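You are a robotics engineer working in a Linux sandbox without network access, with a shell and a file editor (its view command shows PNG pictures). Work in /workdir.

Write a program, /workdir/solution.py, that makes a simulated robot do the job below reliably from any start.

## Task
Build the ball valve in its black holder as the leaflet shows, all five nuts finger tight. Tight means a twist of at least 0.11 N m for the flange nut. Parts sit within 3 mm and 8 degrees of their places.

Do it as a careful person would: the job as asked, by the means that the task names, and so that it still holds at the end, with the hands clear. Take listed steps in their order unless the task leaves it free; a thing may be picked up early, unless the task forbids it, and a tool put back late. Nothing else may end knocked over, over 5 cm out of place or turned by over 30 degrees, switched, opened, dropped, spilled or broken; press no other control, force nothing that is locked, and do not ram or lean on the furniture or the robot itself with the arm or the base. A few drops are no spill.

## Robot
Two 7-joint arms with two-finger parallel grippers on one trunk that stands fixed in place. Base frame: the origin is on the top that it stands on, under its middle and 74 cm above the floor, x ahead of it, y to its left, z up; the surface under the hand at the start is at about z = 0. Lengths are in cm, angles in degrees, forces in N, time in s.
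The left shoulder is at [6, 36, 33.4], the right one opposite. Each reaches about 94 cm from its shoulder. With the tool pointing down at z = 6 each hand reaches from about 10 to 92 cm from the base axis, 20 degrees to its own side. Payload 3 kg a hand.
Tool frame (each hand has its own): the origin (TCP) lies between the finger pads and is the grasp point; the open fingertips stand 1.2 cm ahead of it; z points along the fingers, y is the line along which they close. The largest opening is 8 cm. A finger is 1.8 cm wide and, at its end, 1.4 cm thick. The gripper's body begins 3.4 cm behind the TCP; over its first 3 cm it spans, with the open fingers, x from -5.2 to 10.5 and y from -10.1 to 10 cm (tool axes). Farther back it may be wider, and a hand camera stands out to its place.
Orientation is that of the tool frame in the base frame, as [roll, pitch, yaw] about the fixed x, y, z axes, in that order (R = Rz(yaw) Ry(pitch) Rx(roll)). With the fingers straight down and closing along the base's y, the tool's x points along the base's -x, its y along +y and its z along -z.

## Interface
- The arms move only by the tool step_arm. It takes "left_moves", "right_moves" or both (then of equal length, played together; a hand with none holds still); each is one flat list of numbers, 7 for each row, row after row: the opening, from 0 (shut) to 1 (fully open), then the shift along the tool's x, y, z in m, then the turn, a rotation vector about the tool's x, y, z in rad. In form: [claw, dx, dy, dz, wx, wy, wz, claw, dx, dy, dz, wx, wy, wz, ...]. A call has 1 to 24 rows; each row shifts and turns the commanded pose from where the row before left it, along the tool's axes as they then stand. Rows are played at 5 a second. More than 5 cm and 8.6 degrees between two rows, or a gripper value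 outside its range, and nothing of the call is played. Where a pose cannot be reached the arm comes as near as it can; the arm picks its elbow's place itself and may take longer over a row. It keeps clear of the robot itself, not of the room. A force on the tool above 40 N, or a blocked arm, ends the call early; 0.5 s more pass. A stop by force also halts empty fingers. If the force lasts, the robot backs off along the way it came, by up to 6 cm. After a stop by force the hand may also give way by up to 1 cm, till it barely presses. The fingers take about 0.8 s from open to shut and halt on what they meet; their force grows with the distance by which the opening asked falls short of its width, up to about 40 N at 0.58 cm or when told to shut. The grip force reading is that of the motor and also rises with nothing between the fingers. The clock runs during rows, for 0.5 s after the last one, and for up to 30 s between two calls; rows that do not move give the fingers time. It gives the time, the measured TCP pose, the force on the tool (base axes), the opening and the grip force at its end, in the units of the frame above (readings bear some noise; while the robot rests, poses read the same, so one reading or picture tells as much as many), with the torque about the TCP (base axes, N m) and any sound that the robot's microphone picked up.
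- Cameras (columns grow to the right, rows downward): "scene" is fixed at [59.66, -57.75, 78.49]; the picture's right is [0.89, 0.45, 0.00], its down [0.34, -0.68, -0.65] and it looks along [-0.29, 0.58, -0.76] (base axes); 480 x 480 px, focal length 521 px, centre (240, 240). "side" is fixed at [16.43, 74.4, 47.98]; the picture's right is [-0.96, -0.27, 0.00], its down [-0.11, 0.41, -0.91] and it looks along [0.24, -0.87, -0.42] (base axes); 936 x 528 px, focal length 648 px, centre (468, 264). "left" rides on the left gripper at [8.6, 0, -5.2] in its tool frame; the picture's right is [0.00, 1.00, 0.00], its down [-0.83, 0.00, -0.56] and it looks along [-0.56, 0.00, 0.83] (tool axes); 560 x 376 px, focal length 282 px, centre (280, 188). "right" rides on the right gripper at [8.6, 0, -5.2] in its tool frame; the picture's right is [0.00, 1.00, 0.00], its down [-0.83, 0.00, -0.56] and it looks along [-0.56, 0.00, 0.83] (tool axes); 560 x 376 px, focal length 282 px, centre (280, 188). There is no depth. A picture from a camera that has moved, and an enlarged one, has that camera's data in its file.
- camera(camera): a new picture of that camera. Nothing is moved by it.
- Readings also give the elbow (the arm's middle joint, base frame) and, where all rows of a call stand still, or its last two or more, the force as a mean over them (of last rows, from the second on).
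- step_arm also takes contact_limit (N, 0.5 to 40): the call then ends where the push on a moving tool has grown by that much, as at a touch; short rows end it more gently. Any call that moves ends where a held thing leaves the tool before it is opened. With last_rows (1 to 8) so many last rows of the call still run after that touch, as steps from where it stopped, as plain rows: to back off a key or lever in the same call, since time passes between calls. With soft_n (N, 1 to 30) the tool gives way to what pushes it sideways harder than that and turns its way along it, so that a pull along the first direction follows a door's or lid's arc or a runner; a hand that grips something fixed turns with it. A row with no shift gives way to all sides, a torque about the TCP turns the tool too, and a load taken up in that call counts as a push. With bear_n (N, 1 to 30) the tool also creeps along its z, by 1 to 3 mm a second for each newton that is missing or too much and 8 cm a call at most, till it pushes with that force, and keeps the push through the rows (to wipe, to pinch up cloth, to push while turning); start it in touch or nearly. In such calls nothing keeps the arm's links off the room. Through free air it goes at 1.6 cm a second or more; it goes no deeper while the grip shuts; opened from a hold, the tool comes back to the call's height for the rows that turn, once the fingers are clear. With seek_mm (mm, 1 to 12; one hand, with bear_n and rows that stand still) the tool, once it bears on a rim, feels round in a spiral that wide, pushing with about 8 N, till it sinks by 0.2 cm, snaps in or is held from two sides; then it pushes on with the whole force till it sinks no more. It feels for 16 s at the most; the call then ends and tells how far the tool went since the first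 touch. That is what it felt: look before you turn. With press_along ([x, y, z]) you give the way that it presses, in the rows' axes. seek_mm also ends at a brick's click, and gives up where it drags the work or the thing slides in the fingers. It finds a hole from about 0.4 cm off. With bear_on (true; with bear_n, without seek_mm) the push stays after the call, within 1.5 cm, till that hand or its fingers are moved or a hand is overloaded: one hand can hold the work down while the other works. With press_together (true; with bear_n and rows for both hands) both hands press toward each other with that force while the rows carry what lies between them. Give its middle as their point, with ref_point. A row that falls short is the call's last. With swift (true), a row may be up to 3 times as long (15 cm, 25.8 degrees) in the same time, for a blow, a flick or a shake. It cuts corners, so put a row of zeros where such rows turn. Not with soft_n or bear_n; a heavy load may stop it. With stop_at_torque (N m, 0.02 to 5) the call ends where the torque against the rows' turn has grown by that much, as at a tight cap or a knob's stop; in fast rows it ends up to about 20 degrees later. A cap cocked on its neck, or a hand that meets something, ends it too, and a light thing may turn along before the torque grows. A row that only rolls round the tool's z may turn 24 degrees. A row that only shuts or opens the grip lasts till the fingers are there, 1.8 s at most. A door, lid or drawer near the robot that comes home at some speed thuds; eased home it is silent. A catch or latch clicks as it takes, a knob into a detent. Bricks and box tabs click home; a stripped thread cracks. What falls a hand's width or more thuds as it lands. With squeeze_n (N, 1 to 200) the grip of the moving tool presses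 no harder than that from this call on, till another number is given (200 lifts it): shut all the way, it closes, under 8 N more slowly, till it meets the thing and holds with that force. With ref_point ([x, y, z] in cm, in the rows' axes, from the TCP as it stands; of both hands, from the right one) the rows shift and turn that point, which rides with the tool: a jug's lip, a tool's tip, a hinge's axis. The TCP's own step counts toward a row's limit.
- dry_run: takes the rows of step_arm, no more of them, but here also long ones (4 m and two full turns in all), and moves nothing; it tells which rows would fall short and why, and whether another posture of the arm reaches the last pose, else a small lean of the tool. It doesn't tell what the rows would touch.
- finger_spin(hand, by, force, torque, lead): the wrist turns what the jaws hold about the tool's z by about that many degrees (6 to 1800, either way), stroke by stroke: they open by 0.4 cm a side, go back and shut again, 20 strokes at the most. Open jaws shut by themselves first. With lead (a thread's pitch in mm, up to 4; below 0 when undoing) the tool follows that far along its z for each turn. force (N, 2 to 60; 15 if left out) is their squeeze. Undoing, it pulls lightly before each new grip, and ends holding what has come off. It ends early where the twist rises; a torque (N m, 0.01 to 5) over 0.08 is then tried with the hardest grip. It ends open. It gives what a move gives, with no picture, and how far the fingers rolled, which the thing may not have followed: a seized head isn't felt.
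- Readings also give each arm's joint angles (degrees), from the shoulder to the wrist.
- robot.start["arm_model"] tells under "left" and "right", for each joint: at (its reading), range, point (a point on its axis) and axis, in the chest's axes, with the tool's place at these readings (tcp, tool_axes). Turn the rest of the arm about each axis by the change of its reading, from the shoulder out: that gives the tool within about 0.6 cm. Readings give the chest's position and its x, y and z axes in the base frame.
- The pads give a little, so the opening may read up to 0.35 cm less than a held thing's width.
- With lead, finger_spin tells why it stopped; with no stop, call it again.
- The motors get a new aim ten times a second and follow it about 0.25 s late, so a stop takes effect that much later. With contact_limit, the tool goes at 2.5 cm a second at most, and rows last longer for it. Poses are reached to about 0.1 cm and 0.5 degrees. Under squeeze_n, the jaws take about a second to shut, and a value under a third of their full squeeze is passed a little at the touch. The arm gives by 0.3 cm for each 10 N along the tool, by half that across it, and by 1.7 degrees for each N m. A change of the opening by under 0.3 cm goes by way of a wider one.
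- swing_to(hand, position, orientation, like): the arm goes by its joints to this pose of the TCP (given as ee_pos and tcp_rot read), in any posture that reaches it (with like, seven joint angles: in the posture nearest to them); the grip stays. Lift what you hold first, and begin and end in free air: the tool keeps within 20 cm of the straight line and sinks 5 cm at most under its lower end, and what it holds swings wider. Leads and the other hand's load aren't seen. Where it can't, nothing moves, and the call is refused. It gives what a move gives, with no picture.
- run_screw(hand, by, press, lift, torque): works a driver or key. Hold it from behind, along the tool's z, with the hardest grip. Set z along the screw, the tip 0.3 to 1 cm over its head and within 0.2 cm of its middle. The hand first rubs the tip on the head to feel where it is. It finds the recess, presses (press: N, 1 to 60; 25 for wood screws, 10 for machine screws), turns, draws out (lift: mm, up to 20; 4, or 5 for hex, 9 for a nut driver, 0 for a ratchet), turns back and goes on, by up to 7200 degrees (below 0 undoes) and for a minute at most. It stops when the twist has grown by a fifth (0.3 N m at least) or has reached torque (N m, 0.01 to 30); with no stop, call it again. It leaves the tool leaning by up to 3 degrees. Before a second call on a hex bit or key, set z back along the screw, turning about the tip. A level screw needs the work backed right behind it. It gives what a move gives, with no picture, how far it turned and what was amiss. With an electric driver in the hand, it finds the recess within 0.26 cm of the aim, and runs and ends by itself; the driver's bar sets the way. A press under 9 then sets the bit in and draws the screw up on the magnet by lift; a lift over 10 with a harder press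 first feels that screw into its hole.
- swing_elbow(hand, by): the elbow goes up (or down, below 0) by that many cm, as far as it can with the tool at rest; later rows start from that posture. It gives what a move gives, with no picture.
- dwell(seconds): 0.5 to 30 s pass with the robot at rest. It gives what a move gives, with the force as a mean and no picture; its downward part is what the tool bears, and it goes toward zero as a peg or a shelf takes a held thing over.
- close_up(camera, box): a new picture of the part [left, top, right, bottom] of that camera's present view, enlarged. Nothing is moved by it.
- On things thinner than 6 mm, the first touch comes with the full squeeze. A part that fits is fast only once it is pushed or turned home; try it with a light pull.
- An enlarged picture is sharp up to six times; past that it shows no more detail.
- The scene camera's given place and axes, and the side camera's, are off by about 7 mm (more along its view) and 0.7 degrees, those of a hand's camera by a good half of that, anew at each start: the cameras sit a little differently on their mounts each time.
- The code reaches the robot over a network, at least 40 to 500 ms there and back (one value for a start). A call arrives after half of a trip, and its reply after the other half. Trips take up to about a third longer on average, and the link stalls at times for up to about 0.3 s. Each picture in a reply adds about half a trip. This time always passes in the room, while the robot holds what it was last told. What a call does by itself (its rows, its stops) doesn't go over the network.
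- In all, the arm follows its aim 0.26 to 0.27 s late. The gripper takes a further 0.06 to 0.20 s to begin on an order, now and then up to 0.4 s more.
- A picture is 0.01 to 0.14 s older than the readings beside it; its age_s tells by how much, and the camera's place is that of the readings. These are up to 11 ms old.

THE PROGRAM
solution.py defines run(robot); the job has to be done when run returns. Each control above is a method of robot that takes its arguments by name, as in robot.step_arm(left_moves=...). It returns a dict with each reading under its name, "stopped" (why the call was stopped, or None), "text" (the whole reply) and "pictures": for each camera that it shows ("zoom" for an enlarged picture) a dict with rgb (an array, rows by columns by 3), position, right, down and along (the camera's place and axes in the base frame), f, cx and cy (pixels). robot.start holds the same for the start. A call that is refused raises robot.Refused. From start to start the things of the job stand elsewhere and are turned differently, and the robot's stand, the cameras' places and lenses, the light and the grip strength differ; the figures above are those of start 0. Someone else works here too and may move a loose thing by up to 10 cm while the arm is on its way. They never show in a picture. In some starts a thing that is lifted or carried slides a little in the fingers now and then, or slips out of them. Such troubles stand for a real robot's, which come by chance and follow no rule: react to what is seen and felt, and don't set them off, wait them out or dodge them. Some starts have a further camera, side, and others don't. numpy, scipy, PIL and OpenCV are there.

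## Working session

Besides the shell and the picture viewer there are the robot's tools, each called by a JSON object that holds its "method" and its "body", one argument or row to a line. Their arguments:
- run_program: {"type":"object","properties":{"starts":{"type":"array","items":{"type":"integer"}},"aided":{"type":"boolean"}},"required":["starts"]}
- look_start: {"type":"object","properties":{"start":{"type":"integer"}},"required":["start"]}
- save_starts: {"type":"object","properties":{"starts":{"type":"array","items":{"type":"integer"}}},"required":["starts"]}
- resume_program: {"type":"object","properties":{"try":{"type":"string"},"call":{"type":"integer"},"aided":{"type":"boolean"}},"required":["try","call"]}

Start 0 reads:
time: 0.0
left_ee_pos: [50.48, 26.47, 33.87]
left_tcp_rot: [-180.0, 0.0, -180.0]
left_contact_force: [-0.5, 0.3, 0.1]
left_wrist_torque: [0.0, 0.02, -0.02]
left_opening: 7.99
left_grasp_force: 0.1
left_joint angles: [5.1, -16.3, 6.6, 135.3, 2.1, 60.9, 10.4]
left_elbow: [4.72, 34.94, 65.86]
right_ee_pos: [61.43, -11.44, 36.44]
right_tcp_rot: [180.0, 0.0, 180.0]
right_contact_force: [-0.8, 0.9, 0.3]
right_wrist_torque: [-0.02, 0.02, -0.02]
right_opening: 8.0
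right_grasp_force: 0.0
right_joint angles: [19.8, 8.9, 4.4, 102.3, -0.7, 68.8, 24.4]
right_elbow: [18.13, -31.18, 63.41]
chest position: [0.01, 0.0, 33.4]
chest axes: [[1.0, 0.0, 0.0], [0.0, 1.0, 0.0], [0.0, 0.0, 1.0]]
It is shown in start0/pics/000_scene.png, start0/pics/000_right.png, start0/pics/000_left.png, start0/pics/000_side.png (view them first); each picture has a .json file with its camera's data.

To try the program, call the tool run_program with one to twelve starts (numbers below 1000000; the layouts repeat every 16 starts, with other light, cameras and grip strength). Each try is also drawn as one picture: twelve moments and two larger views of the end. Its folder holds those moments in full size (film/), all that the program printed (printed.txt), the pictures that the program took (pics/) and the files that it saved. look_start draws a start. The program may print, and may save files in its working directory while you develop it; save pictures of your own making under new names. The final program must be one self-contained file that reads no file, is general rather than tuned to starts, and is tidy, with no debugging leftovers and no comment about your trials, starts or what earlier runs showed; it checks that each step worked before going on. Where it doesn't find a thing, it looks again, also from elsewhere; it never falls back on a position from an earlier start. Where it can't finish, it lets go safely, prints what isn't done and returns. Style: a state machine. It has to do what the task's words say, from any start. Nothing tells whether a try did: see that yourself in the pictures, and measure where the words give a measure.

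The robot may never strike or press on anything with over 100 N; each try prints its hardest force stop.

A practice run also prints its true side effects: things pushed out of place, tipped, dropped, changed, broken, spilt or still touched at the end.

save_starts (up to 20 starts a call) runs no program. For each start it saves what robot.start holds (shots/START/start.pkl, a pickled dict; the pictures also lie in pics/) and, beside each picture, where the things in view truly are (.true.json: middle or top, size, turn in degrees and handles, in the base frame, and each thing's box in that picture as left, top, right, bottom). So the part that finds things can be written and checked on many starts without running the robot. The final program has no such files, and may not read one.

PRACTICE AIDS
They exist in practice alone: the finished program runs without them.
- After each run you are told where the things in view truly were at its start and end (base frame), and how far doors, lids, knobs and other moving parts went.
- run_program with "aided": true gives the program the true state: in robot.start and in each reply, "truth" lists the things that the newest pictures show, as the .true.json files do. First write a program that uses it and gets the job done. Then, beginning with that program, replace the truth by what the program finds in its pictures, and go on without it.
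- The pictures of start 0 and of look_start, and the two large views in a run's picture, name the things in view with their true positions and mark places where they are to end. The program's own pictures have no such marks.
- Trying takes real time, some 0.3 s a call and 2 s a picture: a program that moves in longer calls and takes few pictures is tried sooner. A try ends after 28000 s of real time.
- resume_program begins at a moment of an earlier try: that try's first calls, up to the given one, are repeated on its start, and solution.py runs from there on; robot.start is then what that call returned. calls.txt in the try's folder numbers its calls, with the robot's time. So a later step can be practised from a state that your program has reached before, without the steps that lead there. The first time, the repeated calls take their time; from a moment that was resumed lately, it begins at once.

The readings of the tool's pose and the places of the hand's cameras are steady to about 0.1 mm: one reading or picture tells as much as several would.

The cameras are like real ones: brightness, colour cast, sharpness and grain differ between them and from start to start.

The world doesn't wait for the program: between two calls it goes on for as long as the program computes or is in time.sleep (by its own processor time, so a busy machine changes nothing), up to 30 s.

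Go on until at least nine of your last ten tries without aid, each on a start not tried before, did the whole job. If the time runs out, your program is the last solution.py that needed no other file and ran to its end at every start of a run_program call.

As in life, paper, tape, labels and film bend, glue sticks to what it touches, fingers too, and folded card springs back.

```bash
cd /workdir; ls -laR . | head -50; for f in start0/pics/*.json; do echo $f; cat $f; echo; done; nproc; free -g; python3 --version
```

```text
.:
total 16
drwxr-xr-x  4 agent agent 4096 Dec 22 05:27 .
drwxr-xr-x 22 root  root  4096 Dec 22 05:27 ..
drwxr-xr-x  2 agent agent 4096 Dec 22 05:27 pics
drwxr-xr-x  3 agent agent 4096 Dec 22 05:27 start0

./pics:
total 8
drwxr-xr-x 2 agent agent 4096 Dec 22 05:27 .
drwxr-xr-x 4 agent agent 4096 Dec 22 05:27 ..

./start0:
total 12
drwxr-xr-x 3 agent agent 4096 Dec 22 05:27 .
drwxr-xr-x 4 agent agent 4096 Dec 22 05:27 ..
drwxr-xr-x 2 agent agent 4096 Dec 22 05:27 pics

./start0/pics:
total 1512
drwxr-xr-x 2 agent agent   4096 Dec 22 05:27 .
drwxr-xr-x 3 agent agent   4096 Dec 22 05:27 ..
-rw-r--r-- 1 agent agent    194 Jan  1  1970 000_left.json
-rw-r--r-- 1 agent agent 293384 Jan  1  1970 000_left.png
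-rw-r--r-- 1 agent agent    195 Jan  1  1970 000_right.json
-rw-r--r-- 1 agent agent 249683 Jan  1  1970 000_right.png
-rw-r--r-- 1 agent agent    194 Jan  1  1970 000_scene.json
-rw-r--r-- 1 agent agent 339254 Jan  1  1970 000_scene.png
-rw-r--r-- 1 agent agent    194 Jan  1  1970 000_side.json
-rw-r--r-- 1 agent agent 635340 Jan  1  1970 000_side.png
start0/pics/000_left.json
{"position": [41.87, 26.52, 39.04], "right": [-0.0003, 1.0, -0.0008], "down": [0.8266, 0.0007, 0.5628], "along": [0.5628, -0.0005, -0.8266], "f": 282.4, "cx": 280.0, "cy": 188.0, "age_s": 0.036}
start0/pics/000_right.json
{"position": [52.83, -11.36, 41.65], "right": [-0.0002, 1.0, -0.0009], "down": [0.8267, 0.0007, 0.5627], "along": [0.5627, -0.0006, -0.8267], "f": 282.4, "cx": 280.0, "cy": 188.0, "age_s": 0.024}
start0/pics/000_scene.json
{"position": [59.66, -57.75, 78.49], "right": [0.8919, 0.4522, 0.0], "down": [0.3442, -0.6788, -0.6486], "along": [-0.2933, 0.5785, -0.7611], "f": 520.6, "cx": 240.0, "cy": 240.0, "age_s": 0.02}
start0/pics/000_side.json
{"position": [16.43, 74.4, 47.98], "right": [-0.9642, -0.2653, 0.0], "down": [-0.1119, 0.4069, -0.9066], "along": [0.2405, -0.8741, -0.422], "f": 648.5, "cx": 468.0, "cy": 264.0, "age_s": 0.043}
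2
               total        used        free      shared  buff/cache   available
Mem:               3           0           3           0           0           3
Swap:              0           0           0
Python 3.13.15
```

View /workdir/start0/pics/000_scene.png

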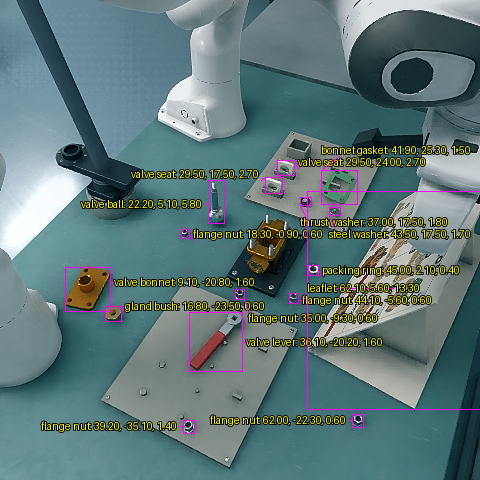

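View /workdir/start0/pics/000_right.png

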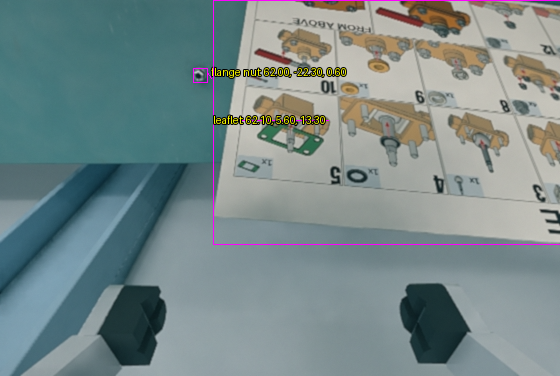

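View /workdir/start0/pics/000_left.png

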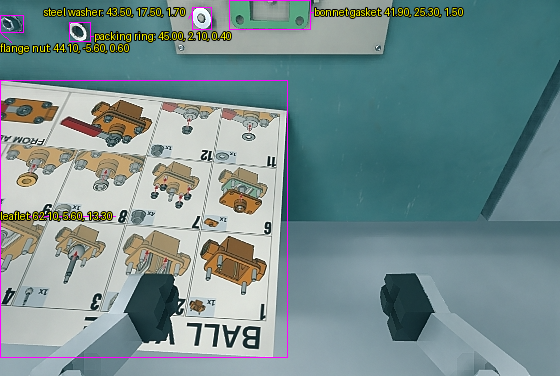

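View /workdir/start0/pics/000_side.png

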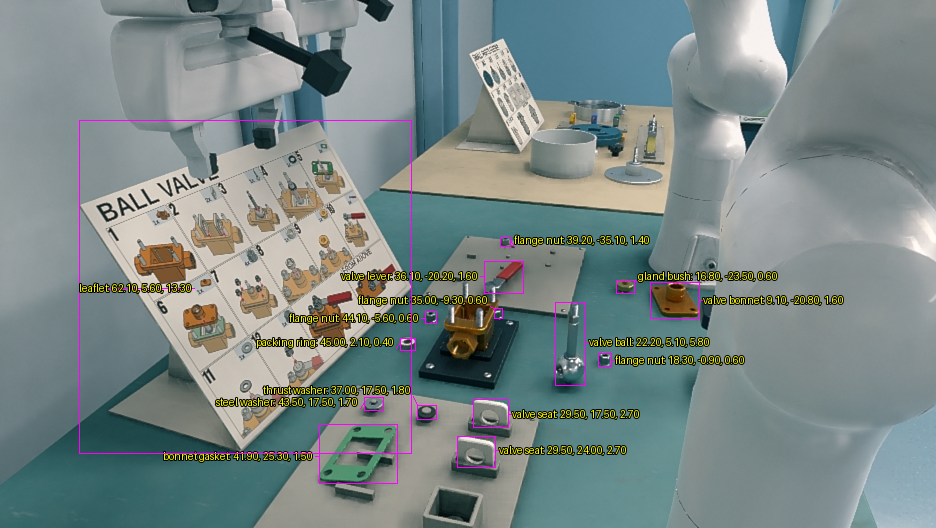

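{"method": "save_starts", "body": {
  "starts": [0,1,2,3,4,5,6,7,8,9,10,11,12,13,14,15]
}}

```text
shots/0: start.pkl, pics/000_scene.true.json, pics/000_right.true.json, pics/000_left.true.json, pics/000_side.true.json
shots/1: start.pkl, pics/000_scene.true.json, pics/000_right.true.json, pics/000_left.true.json, pics/000_side.true.json
shots/2: start.pkl, pics/000_scene.true.json, pics/000_right.true.json, pics/000_left.true.json, pics/000_side.true.json
shots/3: start.pkl, pics/000_scene.true.json, pics/000_right.true.json, pics/000_left.true.json, pics/000_side.true.json
shots/4: start.pkl, pics/000_scene.true.json, pics/000_right.true.json, pics/000_left.true.json, pics/000_side.true.json
shots/5: start.pkl, pics/000_scene.true.json, pics/000_right.true.json, pics/000_left.true.json, pics/000_side.true.json
shots/6: start.pkl, pics/000_scene.true.json, pics/000_right.true.json, pics/000_left.true.json, pics/000_side.true.json
shots/7: start.pkl, pics/000_scene.true.json, pics/000_right.true.json, pics/000_left.true.json, pics/000_side.true.json
shots/8: start.pkl, pics/000_scene.true.json, pics/000_right.true.json, pics/000_left.true.json, pics/000_side.true.json
shots/9: start.pkl, pics/000_scene.true.json, pics/000_right.true.json, pics/000_left.true.json, pics/000_side.true.json
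shots/10: start.pkl, pics/000_scene.true.json, pics/000_right.true.json, pics/000_left.true.json, pics/000_side.true.json
shots/11: start.pkl, pics/000_scene.true.json, pics/000_right.true.json, pics/000_left.true.json, pics/000_side.true.json
shots/12: start.pkl, pics/000_scene.true.json, pics/000_right.true.json, pics/000_left.true.json, pics/000_side.true.json
shots/13: start.pkl, pics/000_scene.true.json, pics/000_right.true.json, pics/000_left.true.json, pics/000_side.true.json
shots/14: start.pkl, pics/000_scene.true.json, pics/000_right.true.json, pics/000_left.true.json, pics/000_side.true.json
shots/15: start.pkl, pics/000_scene.true.json, pics/000_right.true.json, pics/000_left.true.json, pics/000_side.true.json
```

```bash
cd /workdir; ls -R shots | head -40; pip list 2>/dev/null
```

```text
shots:
0
1
10
11
12
13
14
15
2
3
4
5
6
7
8
9

shots/0:
pics
start.pkl

shots/0/pics:
000_left.json
000_left.png
000_left.true.json
000_right.json
000_right.png
000_right.true.json
000_scene.json
000_scene.png
000_scene.true.json
000_side.json
000_side.png
000_side.true.json

shots/1:
pics
start.pkl
```

```bash
cd /workdir; cat shots/0/pics/000_scene.true.json; echo; cat shots/0/pics/000_side.true.json | head -c 1500; python3 -c "
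import pickle
d=pickle.load(open('shots/0/start.pkl','rb'))
for k,v in d.items():
    if k=='pictures': print(k,{a:{x:(y.shape if hasattr(y,'shape') else y) for x,y in b.items()} for a,b in v.items()})
    else: print(k,repr(v))
"; python3 -c "
import sys,pkgutil
print([m.name for m in pkgutil.iter_modules() if 'site-packages' in str(m.module_finder)])
import cv2,numpy,scipy; print(cv2.__version__,numpy.__version__,scipy.__version__)"; which gcc g++ cc clang
```

```text
{"time_s": 0.0, "things": [{"name": "valve seat", "centre": [29.5, 17.5, 2.7], "size": [0.6, 3.8, 3.8], "yaw": -90.0, "tilt": 0, "foot_top_z": [0.8, 4.6], "box": [265, 177, 282, 193]}, {"name": "valve seat", "centre": [29.5, 24.0, 2.7], "size": [0.6, 3.8, 3.8], "yaw": -90.0, "tilt": 0, "foot_top_z": [0.8, 4.6], "box": [277, 160, 294, 175]}, {"name": "valve ball", "centre": [22.2, 5.1, 5.8], "size": [3.0, 3.6, 11.6], "yaw": 38.0, "tilt": 0, "foot_top_z": [0.0, 11.6], "box": [208, 180, 224, 223]}, {"name": "thrust washer", "centre": [37.0, 17.5, 1.8], "size": [2.2, 2.2, 0.3], "yaw": -90.0, "tilt": 0, "foot_top_z": [1.6, 1.9], "box": [300, 197, 311, 205]}, {"name": "bonnet gasket", "centre": [41.9, 25.3, 1.5], "size": [9.0, 5.6, 0.2], "yaw": -91.0, "tilt": 11, "foot_top_z": [0.8, 2.1], "box": [321, 170, 357, 204]}, {"name": "valve bonnet", "centre": [9.1, -20.8, 1.6], "size": [9.0, 5.6, 3.1], "yaw": -77.0, "tilt": 0, "foot_top_z": [0.0, 3.1], "box": [65, 267, 110, 311]}, {"name": "packing ring", "centre": [45.0, 2.1, 0.4], "size": [2.0, 2.0, 0.8], "yaw": -151.0, "tilt": 0, "foot_top_z": [0.0, 0.8], "box": [308, 265, 318, 275]}, {"name": "gland bush", "centre": [16.8, -23.5, 0.6], "size": [2.8, 2.8, 1.3], "yaw": -166.0, "tilt": 0, "foot_top_z": [0.0, 1.3], "box": [105, 306, 121, 321]}, {"name": "valve lever",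 "centre": [36.1, -20.2, 1.6], "size": [12.5, 2.6, 1.0], "yaw": -101.0, "tilt": 3, "foot_top_z": [0.8, 2.4], "box": [189, 312, 242, 371]}, {"name": "steel washer", "centre": [43.5, 17.5, 1.7], "size": [2.2, 2.2, 0.2], "yaw": -90.0, "tilt": 0, "foot_top_z": [1.6, 1.8], "box": [329, 207, 340, 215]}, {"name": "flange nut", "centre": [18.3, -0.9, 0.6], "size": [1.7, 1.7, 1.2], "yaw": -80.0, "tilt": 0, "foot_top_z": [0.0, 1.2], "box": [181, 229, 189, 238]}, {"name": "flange nut", "centre": [35.0, -9.3, 0.6], "size": [1.7, 1.7, 1.2], "yaw": 123.0, "tilt": 0, "foot_top_z": [0.0, 1.2], "box": [235, 289, 244, 299]}, {"name": "flange nut", "centre": [62.0, -22.3, 0.6], "size": [1.7, 1.7, 1.2], "yaw": -164.0, "tilt": 0, "foot_top_z": [0.0, 1.2], "box": [352, 414, 363, 427]}, {"name": "flange nut", "centre": [44.1, -5.6, 0.6], "size": [1.7, 1.7, 1.2], "yaw": -36.0, "tilt": 0, "foot_top_z": [0.0, 1.2], "box": [289, 293, 298, 303]}, {"name": "flange nut", "centre": [39.2, -35.1, 1.4], "size": [1.7, 1.7, 1.2], "yaw": -19.0, "tilt": 0, "foot_top_z": [0.8, 2.0], "box": [183, 420, 194, 433]}, {"name": "leaflet", "centre": [62.1, 5.6, 13.3], "size": [42.0, 19.3, 26.5], "yaw": -96.0, "tilt": 0, "foot_top_z": [0.0, 26.5], "box": [307, 191, 480, 409]}]}
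{"time_s": 0.0, "things": [{"name": "valve seat", "centre": [29.5, 17.5, 2.7], "size": [0.6, 3.8, 3.8], "yaw": -90.0, "tilt": 0, "foot_top_z": [0.8, 4.6], "box": [473, 399, 508, 427]}, {"name": "valve seat", "centre": [29.5, 24.0, 2.7], "size": [0.6, 3.8, 3.8], "yaw": -90.0, "tilt": 0, "foot_top_z": [0.8, 4.6], "box": [457, 436, 495, 467]}, {"name": "valve ball", "centre": [22.2, 5.1, 5.8], "size": [3.0, 3.6, 11.6], "yaw": 38.0, "tilt": 0, "foot_top_z": [0.0, 11.6], "box": [555, 302, 585, 385]}, {"name": "thrust washer", "centre": [37.0, 17.5, 1.8], "size": [2.2, 2.2, 0.3], "yaw": -90.0, "tilt": 0, "foot_top_z": [1.6, 1.9], "box": [417, 405, 436, 419]}, {"name": "bonnet gasket", "centre": [41.9, 25.3, 1.5], "size": [9.0, 5.6, 0.2], "yaw": -91.0, "tilt": 11, "foot_top_z": [0.8, 2.1], "box": [319, 424, 397, 483]}, {"name": "valve bonnet", "centre": [9.1, -20.8, 1.6], "size": [9.0, 5.6, 3.1], "yaw": -77.0, "tilt": 0, "foot_top_z": [0.0, 3.1], "box": [650, 282, 699, 318]}, {"name": "packing ring", "centre": [45.0, 2.1, 0.4], "size": [2.0, 2.0, 0.8], "yaw": -151.0, "tilt": 0, "foot_top_z": [0.0, 0.8], "box": [400, 338, 415, 350]}, {"name": "gland bush", "centre": [16.8, -23.5, 0.6], "size": [2.8, 2.8, 1.3], "yaw": -166.0, "tilt": 0, "foot_top_z": [0.0, 1.3], "box": [616, 280, 634, 293]}, {"name": "valve lever", "centre": [36.1, -20.2, 1.6], "size": [12.5, 2.6, 1.0], "yaw": -101.0, "tilt": 3, "foot_top_z": [0.8, 2.4], "box": [484, 261, 523, 293]}, {"name": "steel washer", "centre":stopped None
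text 'time: 0.0\nleft_ee_pos: [50.48, 26.47, 33.87]\nleft_tcp_rot: [-180.0, 0.0, -180.0]\nleft_contact_force: [-0.5, 0.3, 0.1]\nleft_wrist_torque: [0.0, 0.02, -0.02]\nleft_opening: 7.99\nleft_grasp_force: 0.1\nleft_joint angles: [5.1, -16.3, 6.6, 135.3, 2.1, 60.9, 10.4]\nleft_elbow: [4.72, 34.94, 65.86]\nright_ee_pos: [61.43, -11.44, 36.44]\nright_tcp_rot: [180.0, 0.0, 180.0]\nright_contact_force: [-0.8, 0.9, 0.3]\nright_wrist_torque: [-0.02, 0.02, -0.02]\nright_opening: 8.0\nright_grasp_force: 0.0\nright_joint angles: [19.8, 8.9, 4.4, 102.3, -0.7, 68.8, 24.4]\nright_elbow: [18.13, -31.18, 63.41]\nchest position: [0.01, 0.0, 33.4]\nchest axes: [[1.0, 0.0, 0.0], [0.0, 1.0, 0.0], [0.0, 0.0, 1.0]]'
time 0.0
left_ee_pos [50.48, 26.47, 33.87]
left_tcp_rot [-180.0, 0.0, -180.0]
left_contact_force [-0.5, 0.3, 0.1]
left_wrist_torque [0.0, 0.02, -0.02]
left_opening 7.99
left_grasp_force 0.1
left_joint angles [5.1, -16.3, 6.6, 135.3, 2.1, 60.9, 10.4]
left_elbow [4.72, 34.94, 65.86]
right_ee_pos [61.43, -11.44, 36.44]
right_tcp_rot [180.0, 0.0, 180.0]
right_contact_force [-0.8, 0.9, 0.3]
right_wrist_torque [-0.02, 0.02, -0.02]
right_opening 8.0
right_grasp_force 0.0
right_joint angles [19.8, 8.9, 4.4, 102.3, -0.7, 68.8, 24.4]
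right_elbow [18.13, -31.18, 63.41]
chest position [0.01, 0.0, 33.4]
chest axes [[1.0, 0.0, 0.0], [0.0, 1.0, 0.0], [0.0, 0.0, 1.0]]
pictures {'scene': {'position': (3,), 'right': (3,), 'down': (3,), 'along': (3,), 'f': 520.6, 'cx': 240.0, 'cy': 240.0, 'age_s': 0.02, 'rgb': (480, 480, 3)}, 'right': {'position': (3,), 'right': (3,), 'down': (3,), 'along': (3,), 'f': 282.4, 'cx': 280.0, 'cy': 188.0, 'age_s': 0.024, 'rgb': (376, 560, 3)}, 'left': {'position': (3,), 'right': (3,), 'down': (3,), 'along': (3,), 'f': 282.4, 'cx': 280.0, 'cy': 188.0, 'age_s': 0.036, 'rgb': (376, 560, 3)}, 'side': {'position': (3,), 'right': (3,), 'down': (3,), 'along': (3,), 'f': 648.5, 'cx': 468.0, 'cy': 264.0, 'age_s': 0.043, 'rgb': (528, 936, 3)}}
arm_model {'left': {'at': [5.07, -16.29, 6.63, 135.28, 2.12, 60.93, 10.4], 'range': [[-164.0, 164.0], [-99.0, 99.0], [-164.0, 164.0], [6.0, 174.0], [-164.0, 164.0], [-33.0, 179.0], [-209.0, 119.0]], 'point': [[6.0, 36.0, 0.0], [6.0, 36.0, 0.0], [-2.83, 36.78, 30.33], [4.92, 35.14, 32.63], [41.82, 28.06, 21.18], [41.82, 28.06, 21.18], [50.47, 26.47, 10.48]], 'axis': [[0.0, 0.0, -1.0], [0.0884, 0.9961, 0.0], [0.2794, -0.0248, -0.9598], [0.1981, 0.9796, 0.0324], [-0.8597, 0.1578, 0.4859], [0.1806, 0.9836, 0.0], [-0.0001, 0.0, 1.0]], 'slides': [False, False, False, False, False, False, False], 'tcp': [50.47, 26.47, 0.48], 'tool_axes': [[-1.0, 0.0, -0.0001], [0.0001, 1.0, 0.0], [0.0001, 0.0, -1.0]]}, 'right': {'at': [19.77, 8.95, 4.44, 102.28, -0.74, 68.8, 24.42], 'range': [[-164.0, 164.0], [-99.0, 99.0], [-164.0, 164.0], [6.0, 174.0], [-164.0, 164.0], [-33.0, 179.0], [-209.0, 119.0]], 'point': [[6.0, -36.0, 0.0], [6.0, -36.0, 0.0], [10.62, -34.34, 31.22], [18.05, -30.99, 29.94], [53.41, -15.05, 23.75], [53.41, -15.05, 23.75], [61.42, -11.41, 13.05]], 'axis':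 [[0.0, 0.0, 1.0], [-0.3382, 0.9411, 0.0], [0.1463, 0.0526, 0.9878], [-0.4092, 0.9124, 0.012], [0.8489, 0.3855, -0.3616], [-0.4135, 0.9105, 0.0], [-0.0001, 0.0, -1.0]], 'slides': [False, False, False, False, False, False, False], 'tcp': [61.42, -11.41, 3.05], 'tool_axes': [[-1.0, 0.0, 0.0001], [0.0, 1.0, 0.0], [-0.0001, 0.0, -1.0]]}}
['OpenGL', 'PIL', 'absl', 'etils', 'fsspec', 'glfw', 'importlib_resources', 'mujoco', 'numpy', 'scipy', 'typing_extensions', 'zipp']
4.12.0 2.3.5 1.16.1which: no gcc in (/usr/local/sbin:/usr/local/bin:/usr/sbin:/usr/bin:/sbin:/bin)
which: no g++ in (/usr/local/sbin:/usr/local/bin:/usr/sbin:/usr/bin:/sbin:/bin)
which: no cc in (/usr/local/sbin:/usr/local/bin:/usr/sbin:/usr/bin:/sbin:/bin)
which: no clang in (/usr/local/sbin:/usr/local/bin:/usr/sbin:/usr/bin:/sbin:/bin)
```

```bash
cd /workdir; mkdir -p dev v; cat > dev/mont.py <<'E'
from PIL import Image, ImageDraw
import sys
for cam,(w,h),cols,rng in [('scene',(480,480),4,range(8)),('scene',(480,480),4,range(8,16))]:
    im=Image.new('RGB',(w*cols,h*2))
    for i,s in enumerate(rng):
        p=Image.open(f'shots/{s}/pics/000_{cam}.png'); ImageDraw.Draw(p).text((5,5),str(s),fill=(255,255,0))
        im.paste(p,((i%cols)*w,(i//cols)*h))
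    im.save(f'v/m_{cam}_{rng[0]}.png')
E
python3 dev/mont.py
python3 - <<'E'
import json,pickle
for s in range(16):
    T={}
    L=[]
    for c in ['scene','side','left','right']:
        for t in json.load(open(f'shots/{s}/pics/000_{c}.true.json'))['things']:
            k=(t['name'],tuple(t['centre']))
            if k not in T: T[k]=t
    d=pickle.load(open(f'shots/{s}/start.pkl','rb'))
    print('==',s,d['left_ee_pos'],d['right_ee_pos'],d['chest position'],len(T))
    for k,t in sorted(T.items()): print('   ',t['name'],t['centre'],t['yaw'],t['tilt'],t['foot_top_z'], t['size'] if s<1 else '')
E
```

```text
== 0 [50.48, 26.47, 33.87] [61.43, -11.44, 36.44] [0.01, 0.0, 33.4] 16
    bonnet gasket [41.9, 25.3, 1.5] -91.0 11 [0.8, 2.1] [9.0, 5.6, 0.2]
    flange nut [18.3, -0.9, 0.6] -80.0 0 [0.0, 1.2] [1.7, 1.7, 1.2]
    flange nut [35.0, -9.3, 0.6] 123.0 0 [0.0, 1.2] [1.7, 1.7, 1.2]
    flange nut [39.2, -35.1, 1.4] -19.0 0 [0.8, 2.0] [1.7, 1.7, 1.2]
    flange nut [44.1, -5.6, 0.6] -36.0 0 [0.0, 1.2] [1.7, 1.7, 1.2]
    flange nut [62.0, -22.3, 0.6] -164.0 0 [0.0, 1.2] [1.7, 1.7, 1.2]
    gland bush [16.8, -23.5, 0.6] -166.0 0 [0.0, 1.3] [2.8, 2.8, 1.3]
    leaflet [62.1, 5.6, 13.3] -96.0 0 [0.0, 26.5] [42.0, 19.3, 26.5]
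    packing ring [45.0, 2.1, 0.4] -151.0 0 [0.0, 0.8] [2.0, 2.0, 0.8]
    steel washer [43.5, 17.5, 1.7] -90.0 0 [1.6, 1.8] [2.2, 2.2, 0.2]
    thrust washer [37.0, 17.5, 1.8] -90.0 0 [1.6, 1.9] [2.2, 2.2, 0.3]
    valve ball [22.2, 5.1, 5.8] 38.0 0 [0.0, 11.6] [3.0, 3.6, 11.6]
    valve bonnet [9.1, -20.8, 1.6] -77.0 0 [0.0, 3.1] [9.0, 5.6, 3.1]
    valve lever [36.1, -20.2, 1.6] -101.0 3 [0.8, 2.4] [12.5, 2.6, 1.0]
    valve seat [29.5, 17.5, 2.7] -90.0 0 [0.8, 4.6] [0.6, 3.8, 3.8]
    valve seat [29.5, 24.0, 2.7] -90.0 0 [0.8, 4.6] [0.6, 3.8, 3.8]
== 1 [49.39, 40.01, 34.08] [60.17, -1.87, 28.52] [-0.0, 0.01, 33.41] 16
    bonnet gasket [40.5, 37.6, 1.8] -92.0 0 [1.7, 2.0] 
    flange nut [17.0, -29.0, 0.6] -19.0 0 [0.0, 1.2] 
    flange nut [20.7, 17.2, 0.6] -172.0 0 [0.0, 1.2] 
    flange nut [34.5, -15.8, 1.4] 73.0 0 [0.8, 2.0] 
    flange nut [49.0, -3.1, 0.8] 176.0 101 [-0.2, 1.7] 
    flange nut [50.4, -25.4, 0.6] 171.0 0 [0.0, 1.2] 
    gland bush [42.7, -5.4, 1.4] -178.0 0 [0.8, 2.1] 
    leaflet [59.6, 20.9, 13.3] -89.0 0 [0.0, 26.5] 
    packing ring [39.9, -1.1, 1.0] -6.0 40 [-0.1, 2.0] 
    steel washer [44.8, 29.4, 0.9] -88.0 0 [0.8, 1.0] 
    thrust washer [37.0, 27.5, 1.8] -90.0 0 [1.6, 1.9] 
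    valve ball [31.7, 46.7, 6.6] -8.0 0 [0.8, 12.4] 
    valve bonnet [24.0, -24.9, 2.3] -178.0 9 [0.0, 4.6] 
    valve lever [43.7, -17.3, 2.1] -96.0 0 [1.6, 2.6] 
    valve seat [29.5, 27.5, 2.7] -90.0 0 [0.8, 4.6] 
    valve seat [29.5, 34.0, 2.7] -90.0 0 [0.8, 4.6] 
== 2 [64.72, 3.11, 37.49] [45.82, -32.17, 29.81] [0.0, -0.02, 33.4] 16
    bonnet gasket [10.7, 13.6, 1.5] -23.0 7 [0.8, 2.3] 
    flange nut [28.5, -43.0, 0.6] 162.0 0 [0.0, 1.2] 
    flange nut [43.3, -55.3, 0.6] 61.0 0 [0.0, 1.2] 
    flange nut [44.0, -37.0, 1.4] 129.0 0 [0.8, 2.0] 
    flange nut [44.0, -8.8, 0.6] 153.0 0 [0.0, 1.2] 
    flange nut [50.6, -37.2, 1.4] -67.0 0 [0.8, 2.0] 
    gland bush [51.7, -11.8, 1.1] -19.0 33 [-0.5, 2.6] 
    leaflet [53.7, 8.0, 13.3] -47.0 0 [0.0, 26.5] 
    packing ring [25.3, -15.8, 0.4] 1.0 0 [0.0, 0.8] 
    steel washer [21.0, 10.5, 0.9] -36.0 0 [0.8, 1.0] 
    thrust washer [20.9, 3.2, 1.8] -45.0 0 [1.6, 1.9] 
    valve ball [25.6, 15.5, 5.8] 13.0 0 [0.0, 11.6] 
    valve bonnet [34.9, -34.8, 2.0] -159.0 5 [0.0, 4.0] 
    valve lever [47.7, -25.8, 1.3] -56.0 0 [0.8, 1.8] 
    valve seat [11.0, 2.5, 2.7] -45.0 0 [0.8, 4.6] 
    valve seat [15.6, -2.1, 2.7] -45.0 0 [0.8, 4.6] 
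== 3 [55.52, 33.06, 30.57] [58.86, -14.93, 32.74] [0.01, -0.01, 33.41] 15
    bonnet gasket [33.5, 33.8, 1.7] -90.0 10 [0.7, 2.6] 
    flange nut [8.0, 8.5, 0.6] -54.0 0 [0.0, 1.2] 
    flange nut [17.7, -24.9, 0.8] -96.0 101 [-0.5, 2.0] 
    flange nut [29.0, -40.6, 0.6] -18.0 0 [0.0, 1.2] 
    flange nut [45.7, -36.6, 0.6] -68.0 0 [0.0, 1.2] 
    flange nut [50.3, -20.3, 0.6] -21.0 0 [0.0, 1.2] 
    gland bush [35.2, -8.9, 1.4] 21.0 0 [0.8, 2.1] 
    leaflet [58.1, 4.7, 13.3] -89.0 0 [0.0, 26.5] 
    packing ring [30.3, -21.5, 1.2] -95.0 0 [0.8, 1.6] 
    steel washer [38.8, 24.2, 0.9] -92.0 0 [0.8, 1.0] 
    valve ball [17.5, 13.0, 5.8] -48.0 0 [0.0, 11.6] 
    valve bonnet [20.6, -34.1, 2.2] -71.0 7 [0.0, 4.3] 
    valve lever [36.0, -18.9, 1.7] -79.0 23 [0.7, 2.8] 
    valve seat [24.5, 22.5, 2.7] -90.0 0 [0.8, 4.6] 
    valve seat [24.5, 29.0, 2.7] -90.0 0 [0.8, 4.6] 
== 4 [58.56, 37.36, 37.77] [66.54, -3.94, 31.8] [-0.01, 0.01, 33.4] 16
    bonnet gasket [40.1, 33.0, 1.8] -95.0 0 [1.7, 2.0] 
    flange nut [11.7, -17.9, 0.6] -72.0 0 [0.0, 1.2] 
    flange nut [21.6, -5.5, 0.6] 35.0 0 [0.0, 1.2] 
    flange nut [23.4, 2.6, 0.6] 48.0 0 [0.0, 1.2] 
    flange nut [28.8, -20.5, 1.4] 44.0 0 [0.8, 2.0] 
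    flange nut [46.0, -9.3, 1.4] -167.0 0 [0.8, 2.0] 
    gland bush [22.0, -36.7, 0.6] 74.0 0 [0.0, 1.3] 
    leaflet [63.5, 12.3, 13.3] -87.0 0 [0.0, 26.5] 
    packing ring [48.9, 4.8, 0.4] 179.0 0 [0.0, 0.8] 
    steel washer [43.5, 22.5, 1.7] -90.0 0 [1.6, 1.8] 
    thrust washer [37.0, 22.5, 1.8] -90.0 0 [1.6, 1.9] 
    valve ball [41.1, 41.5, 6.6] 108.0 0 [0.8, 12.4] 
    valve bonnet [42.9, -30.8, 2.4] 116.0 0 [0.8, 3.9] 
    valve lever [40.3, -17.0, 1.3] -87.0 0 [0.8, 1.8] 
    valve seat [29.5, 22.5, 2.7] -90.0 0 [0.8, 4.6] 
    valve seat [29.5, 29.0, 2.7] -90.0 0 [0.8, 4.6] 
== 5 [47.1, 47.9, 33.61] [65.65, -0.41, 29.94] [-0.02, -0.0, 33.4] 16
    bonnet gasket [40.5, 37.3, 1.8] -65.0 0 [1.7, 2.0] 
    flange nut [26.5, 8.1, 0.6] -134.0 0 [0.0, 1.2] 
    flange nut [27.7, -7.1, 1.4] 33.0 0 [0.8, 2.0] 
    flange nut [36.2, -0.2, 0.8] -3.0 101 [-0.5, 2.0] 
    flange nut [49.3, -14.4, 0.8] 168.0 101 [-0.2, 1.7] 
    flange nut [52.7, -13.1, 0.6] -124.0 0 [0.0, 1.2] 
    gland bush [21.6, -19.6, 0.6] -174.0 0 [0.0, 1.3] 
    leaflet [59.4, 12.4, 13.3] -91.0 0 [0.0, 26.5] 
    packing ring [44.6, 3.0, 0.4] 111.0 0 [0.0, 0.8] 
    steel washer [43.2, 29.2, 0.9] -97.0 0 [0.8, 1.0] 
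    thrust washer [37.0, 27.5, 1.8] -90.0 0 [1.6, 1.9] 
    valve ball [29.4, 45.9, 6.6] -176.0 0 [0.8, 12.4] 
    valve bonnet [22.0, 19.5, 2.0] 75.0 5 [0.0, 3.9] 
    valve lever [33.4, -18.5, 1.3] -63.0 0 [0.8, 1.8] 
    valve seat [29.5, 27.5, 2.7] -90.0 0 [0.8, 4.6] 
    valve seat [29.5, 34.0, 2.7] -90.0 0 [0.8, 4.6] 
== 6 [50.86, 20.01, 34.12] [56.39, -24.9, 31.01] [0.01, -0.01, 33.4] 16
    bonnet gasket [34.9, 30.7, 1.5] -89.0 11 [0.8, 2.1] 
    flange nut [12.5, -5.9, 0.6] -158.0 0 [0.0, 1.2] 
    flange nut [18.8, -6.4, 1.0] 62.0 36 [-0.1, 2.1] 
    flange nut [23.3, -15.2, 1.4] 132.0 0 [0.8, 2.0] 
    flange nut [27.9, -33.2, 1.0] -112.0 41 [-0.1, 2.2] 
    flange nut [33.2, 17.3, 0.8] -10.0 101 [-0.5, 2.0] 
    gland bush [37.6, -3.6, 0.6] -41.0 0 [0.0, 1.3] 
    leaflet [58.6, 0.0, 13.3] -92.0 0 [0.0, 26.5] 
    packing ring [37.8, -31.9, 1.2] 52.0 0 [0.8, 1.6] 
    steel washer [36.7, 22.2, 0.9] -95.0 0 [0.8, 1.0] 
    thrust washer [32.0, 22.5, 1.8] -90.0 0 [1.6, 1.9] 
    valve ball [35.9, 42.3, 6.6] -125.0 0 [0.8, 12.4] 
    valve bonnet [12.9, 5.5, 1.6] -169.0 0 [0.0, 3.1] 
    valve lever [36.7, -21.4, 1.7] -82.0 24 [0.7, 2.8] 
    valve seat [24.5, 22.5, 2.7] -90.0 0 [0.8, 4.6] 
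    valve seat [24.5, 29.0, 2.7] -90.0 0 [0.8, 4.6] 
== 7 [43.01, 43.02, 38.02] [51.96, -8.74, 37.94] [-0.02, -0.0, 33.38] 16
    bonnet gasket [37.6, 35.7, 1.5] -88.0 11 [0.8, 2.1] 
    flange nut [21.2, -19.8, 1.4] -167.0 0 [0.8, 2.0] 
    flange nut [21.7, 1.5, 0.6] 100.0 0 [0.0, 1.2] 
    flange nut [21.7, 7.5, 0.6] -117.0 0 [0.0, 1.2] 
    flange nut [42.3, 1.6, 0.6] 3.0 0 [0.0, 1.2] 
    flange nut [50.1, -25.2, 0.6] 134.0 0 [0.0, 1.2] 
    gland bush [41.3, -36.1, 0.6] 121.0 0 [0.0, 1.3] 
    leaflet [57.6, 3.2, 13.3] -95.0 0 [0.0, 26.5] 
    packing ring [46.0, -26.5, 0.4] 80.0 0 [0.0, 0.8] 
    steel washer [31.9, 26.7, 0.9] -95.0 0 [0.8, 1.0] 
    thrust washer [32.0, 22.5, 1.8] -90.0 0 [1.6, 1.9] 
    valve ball [10.6, 22.7, 5.8] 83.0 0 [0.0, 11.6] 
    valve bonnet [10.7, 9.8, 1.6] 27.0 0 [0.0, 3.1] 
    valve lever [40.0, -18.4, 1.9] -89.0 35 [0.6, 3.1] 
    valve seat [24.5, 22.5, 2.7] -90.0 0 [0.8, 4.6] 
    valve seat [24.5, 29.0, 2.7] -90.0 0 [0.8, 4.6] 
== 8 [44.47, 26.25, 37.5] [61.94, -17.73, 37.28] [-0.0, 0.0, 33.4] 16
    bonnet gasket [40.1, 27.4, 1.8] -53.0 0 [1.7, 2.0] 
    flange nut [16.6, -1.5, 0.6] -107.0 0 [0.0, 1.2] 
    flange nut [28.7, -25.4, 1.4] -132.0 0 [0.8, 2.0] 
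    flange nut [32.7, -37.4, 1.4] -126.0 0 [0.8, 2.0] 
    flange nut [34.3, -15.9, 1.4] 102.0 0 [0.8, 2.0] 
    flange nut [44.3, 11.4, 0.6] 142.0 0 [0.0, 1.2] 
    gland bush [40.5, -21.6, 1.4] 151.0 0 [0.8, 2.1] 
    leaflet [60.2, 12.3, 13.3] -96.0 0 [0.0, 26.5] 
    packing ring [53.7, -15.7, 0.4] -102.0 0 [0.0, 0.8] 
    steel washer [42.0, 18.6, 0.9] -117.0 0 [0.8, 1.0] 
    thrust washer [37.0, 17.5, 1.8] -90.0 0 [1.6, 1.9] 
    valve ball [15.3, 13.8, 5.8] -77.0 0 [0.0, 11.6] 
    valve bonnet [7.6, -17.6, 1.6] -115.0 0 [0.0, 3.1] 
    valve lever [34.3, -26.0, 1.3] -103.0 0 [0.8, 1.8] 
    valve seat [29.5, 17.5, 2.7] -90.0 0 [0.8, 4.6] 
    valve seat [29.5, 24.0, 2.7] -90.0 0 [0.8, 4.6] 
== 9 [62.98, 29.51, 30.44] [58.8, -21.45, 37.53] [0.01, 0.01, 33.41] 16
    bonnet gasket [37.3, 32.2, 1.6] -85.0 11 [0.8, 2.3] 
    flange nut [19.5, -17.0, 0.6] 15.0 0 [0.0, 1.2] 
    flange nut [27.0, -40.2, 0.6] 67.0 0 [0.0, 1.2] 
    flange nut [45.2, 2.3, 0.6] 155.0 0 [0.0, 1.2] 
    flange nut [45.4, 6.1, 0.6] 90.0 0 [0.0, 1.2] 
    flange nut [47.8, -2.5, 0.6] 116.0 0 [0.0, 1.2] 
    gland bush [52.9, -18.7, 0.6] -26.0 0 [0.0, 1.3] 
    leaflet [62.5, 6.8, 13.3] -88.0 0 [0.0, 26.5] 
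    packing ring [43.0, -40.9, 0.4] -114.0 0 [0.0, 0.8] 
    steel washer [41.6, 22.8, 0.9] -92.0 0 [0.8, 1.0] 
    thrust washer [37.0, 22.5, 1.8] -90.0 0 [1.6, 1.9] 
    valve ball [38.9, 41.8, 6.6] -168.0 0 [0.8, 12.4] 
    valve bonnet [25.1, -4.9, 2.1] -94.0 8 [0.0, 4.3] 
    valve lever [43.2, -22.1, 2.1] -93.0 0 [1.6, 2.6] 
    valve seat [29.5, 22.5, 2.7] -90.0 0 [0.8, 4.6] 
    valve seat [29.5, 29.0, 2.7] -90.0 0 [0.8, 4.6] 
== 10 [65.88, 22.38, 36.49] [55.88, -30.98, 30.24] [-0.01, 0.0, 33.41] 16
    bonnet gasket [34.7, 26.3, 1.5] -112.0 11 [0.8, 2.1] 
    flange nut [14.9, -17.1, 0.6] 113.0 0 [0.0, 1.2] 
    flange nut [19.1, -10.9, 0.6] -132.0 0 [0.0, 1.2] 
    flange nut [28.9, -47.1, 0.6] 35.0 0 [0.0, 1.2] 
    flange nut [42.8, 2.4, 0.6] -39.0 0 [0.0, 1.2] 
    flange nut [49.7, -33.1, 0.6] -63.0 0 [0.0, 1.2] 
    gland bush [44.0, -37.7, 0.6] -93.0 0 [0.0, 1.3] 
    leaflet [59.6, -9.0, 13.3] -90.0 0 [0.0, 26.5] 
    packing ring [14.9, -12.1, 0.4] 9.0 0 [0.0, 0.8] 
    steel washer [38.9, 16.0, 0.9] -85.0 0 [0.8, 1.0] 
    thrust washer [32.0, 12.5, 1.8] -90.0 0 [1.6, 1.9] 
    valve ball [5.0, 20.6, 5.8] 126.0 0 [0.0, 11.6] 
    valve bonnet [12.4, -2.5, 1.6] 159.0 0 [0.0, 3.1] 
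    valve lever [30.2, -32.9, 1.3] -99.0 0 [0.8, 1.8] 
    valve seat [24.5, 12.5, 2.7] -90.0 0 [0.8, 4.6] 
    valve seat [24.5, 19.0, 2.7] -90.0 0 [0.8, 4.6] 
== 11 [45.53, 50.47, 31.03] [63.44, -4.69, 27.97] [0.0, 0.02, 33.4] 16
    bonnet gasket [37.8, 35.7, 1.5] -94.0 11 [0.8, 2.1] 
    flange nut [19.4, -26.6, 0.6] 115.0 0 [0.0, 1.2] 
    flange nut [24.7, 12.0, 0.6] 175.0 0 [0.0, 1.2] 
    flange nut [34.7, -19.5, 1.4] -98.0 0 [0.8, 2.0] 
    flange nut [35.8, -28.2, 1.4] -22.0 0 [0.8, 2.0] 
    flange nut [51.2, -28.5, 0.6] 58.0 0 [0.0, 1.2] 
    gland bush [41.8, -8.3, 1.4] 149.0 0 [0.8, 2.1] 
    leaflet [60.6, -3.2, 13.3] -93.0 0 [0.0, 26.5] 
    packing ring [24.4, -3.1, 0.4] -80.0 0 [0.0, 0.8] 
    steel washer [41.7, 26.7, 0.9] -95.0 0 [0.8, 1.0] 
    thrust washer [37.0, 22.5, 1.8] -90.0 0 [1.6, 1.9] 
    valve ball [56.6, 31.8, 1.2] 83.0 99 [-2.0, 4.5] 
    valve bonnet [25.4, -11.7, 2.4] -35.0 0 [0.8, 3.9] 
    valve lever [43.4, -23.0, 2.1] -94.0 7 [0.8, 3.4] 
    valve seat [29.5, 22.5, 2.7] -90.0 0 [0.8, 4.6] 
    valve seat [29.5, 29.0, 2.7] -90.0 0 [0.8, 4.6] 
== 12 [54.08, 43.78, 28.64] [54.49, -12.79, 36.35] [0.02, -0.0, 33.4] 16
    bonnet gasket [40.6, 32.7, 1.8] -86.0 0 [1.7, 2.0] 
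    flange nut [24.8, -25.3, 1.4] -47.0 0 [0.8, 2.0] 
    flange nut [26.1, 13.7, 0.6] 40.0 0 [0.0, 1.2] 
    flange nut [33.7, -26.3, 1.4] -83.0 0 [0.8, 2.0] 
    flange nut [47.8, 6.0, 0.6] -74.0 0 [0.0, 1.2] 
    flange nut [52.2, -19.9, 0.6] -175.0 0 [0.0, 1.2] 
    gland bush [30.2, -33.1, 1.1] -90.0 44 [-0.3, 2.6] 
    leaflet [63.9, 4.2, 13.3] -91.0 0 [0.0, 26.5] 
    packing ring [46.5, -7.8, 1.2] 119.0 0 [0.8, 1.6] 
    steel washer [41.2, 24.7, 0.9] -80.0 0 [0.8, 1.0] 
    thrust washer [37.0, 22.5, 1.8] -90.0 0 [1.6, 1.9] 
    valve ball [39.7, 40.9, 6.6] -100.0 0 [0.8, 12.4] 
    valve bonnet [23.5, -1.6, 1.6] 105.0 0 [0.0, 3.1] 
    valve lever [37.3, -17.5, 1.7] -92.0 4 [0.8, 2.6] 
    valve seat [29.5, 22.5, 2.7] -90.0 0 [0.8, 4.6] 
    valve seat [29.5, 29.0, 2.7] -90.0 0 [0.8, 4.6] 
== 13 [58.81, -4.45, 34.15] [36.04, -51.25, 37.23] [0.0, 0.0, 33.38] 16
    bonnet gasket [38.6, 10.1, 1.6] -64.0 8 [0.7, 2.5] 
    flange nut [16.5, -18.0, 0.6] 93.0 0 [0.0, 1.2] 
    flange nut [26.4, -12.4, 0.6] -155.0 0 [0.0, 1.2] 
    flange nut [29.5, -58.1, 1.0] -19.0 42 [-0.2, 2.2] 
    flange nut [41.0, -67.1, 0.6] -100.0 0 [0.0, 1.2] 
    flange nut [48.3, -11.6, 0.6] 139.0 0 [0.0, 1.2] 
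    gland bush [22.7, -27.0, 0.6] -44.0 0 [0.0, 1.3] 
    leaflet [63.8, -24.8, 13.3] -91.0 0 [0.0, 26.5] 
    packing ring [15.1, -56.3, 0.4] -28.0 0 [0.0, 0.8] 
    steel washer [41.0, -1.1, 0.9] -87.0 0 [0.8, 1.0] 
    thrust washer [37.0, -2.5, 1.8] -90.0 0 [1.6, 1.9] 
    valve ball [18.5, -9.8, 5.8] -124.0 0 [0.0, 11.6] 
    valve bonnet [32.0, -39.3, 2.4] -70.0 0 [0.8, 3.9] 
    valve lever [40.2, -47.0, 1.3] -92.0 0 [0.8, 1.8] 
    valve seat [29.5, -2.5, 2.7] -90.0 0 [0.8, 4.6] 
    valve seat [29.5, 4.0, 2.7] -90.0 0 [0.8, 4.6] 
== 14 [49.85, 41.79, 29.66] [54.58, -12.44, 27.71] [0.0, -0.0, 33.39] 16
    bonnet gasket [37.9, 37.3, 1.6] -91.0 10 [0.8, 2.5] 
    flange nut [35.8, -2.4, 1.4] 153.0 0 [0.8, 2.0] 
    flange nut [46.6, 9.7, 0.6] -125.0 0 [0.0, 1.2] 
    flange nut [47.6, -35.7, 0.6] -136.0 0 [0.0, 1.2] 
    flange nut [48.7, -2.0, 0.8] -89.0 101 [-0.5, 2.0] 
    flange nut [56.7, -10.0, 0.6] 111.0 0 [0.0, 1.2] 
    gland bush [33.5, -32.9, 0.6] -69.0 0 [0.0, 1.3] 
    leaflet [62.6, 15.3, 13.3] -90.0 0 [0.0, 26.5] 
    packing ring [27.1, -14.9, 1.2] 71.0 0 [0.8, 1.6] 
    steel washer [41.5, 30.0, 0.9] -84.0 0 [0.8, 1.0] 
    thrust washer [37.0, 27.5, 1.8] -90.0 0 [1.6, 1.9] 
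    valve ball [35.7, 45.8, 6.6] 92.0 0 [0.8, 12.4] 
    valve bonnet [20.6, 7.5, 1.6] 121.0 0 [0.0, 3.1] 
    valve lever [33.4, -12.9, 1.3] -73.0 0 [0.8, 1.8] 
    valve seat [29.5, 27.5, 2.7] -90.0 0 [0.8, 4.6] 
    valve seat [29.5, 34.0, 2.7] -90.0 0 [0.8, 4.6] 
== 15 [48.48, -1.52, 31.77] [46.47, -48.52, 31.29] [0.01, -0.01, 33.4] 16
    bonnet gasket [12.8, 16.6, 1.5] -48.0 8 [0.8, 2.3] 
    flange nut [29.6, -36.6, 0.6] 79.0 0 [0.0, 1.2] 
    flange nut [41.6, -47.2, 0.6] -110.0 0 [0.0, 1.2] 
    flange nut [43.3, -22.6, 1.4] -26.0 0 [0.8, 2.0] 
    flange nut [49.9, -34.9, 1.4] 51.0 0 [0.8, 2.0] 
    flange nut [56.4, -47.6, 0.6] 121.0 0 [0.0, 1.2] 
    gland bush [40.7, -15.9, 0.6] -154.0 0 [0.0, 1.3] 
    leaflet [52.0, 4.3, 13.3] -45.0 0 [0.0, 26.5] 
    packing ring [28.2, -22.7, 0.4] 170.0 0 [0.0, 0.8] 
    steel washer [21.3, 9.2, 0.9] -34.0 0 [0.8, 1.0] 
    thrust washer [20.9, 3.2, 1.8] -45.0 0 [1.6, 1.9] 
    valve ball [2.1, -14.9, 5.8] -33.0 0 [0.0, 11.6] 
    valve bonnet [16.8, -13.9, 1.6] 68.0 0 [0.0, 3.1] 
    valve lever [52.3, -23.6, 1.3] -42.0 0 [0.8, 1.8] 
    valve seat [11.0, 2.5, 2.7] -45.0 0 [0.8, 4.6] 
    valve seat [15.6, -2.1, 2.7] -45.0 0 [0.8, 4.6] 
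```

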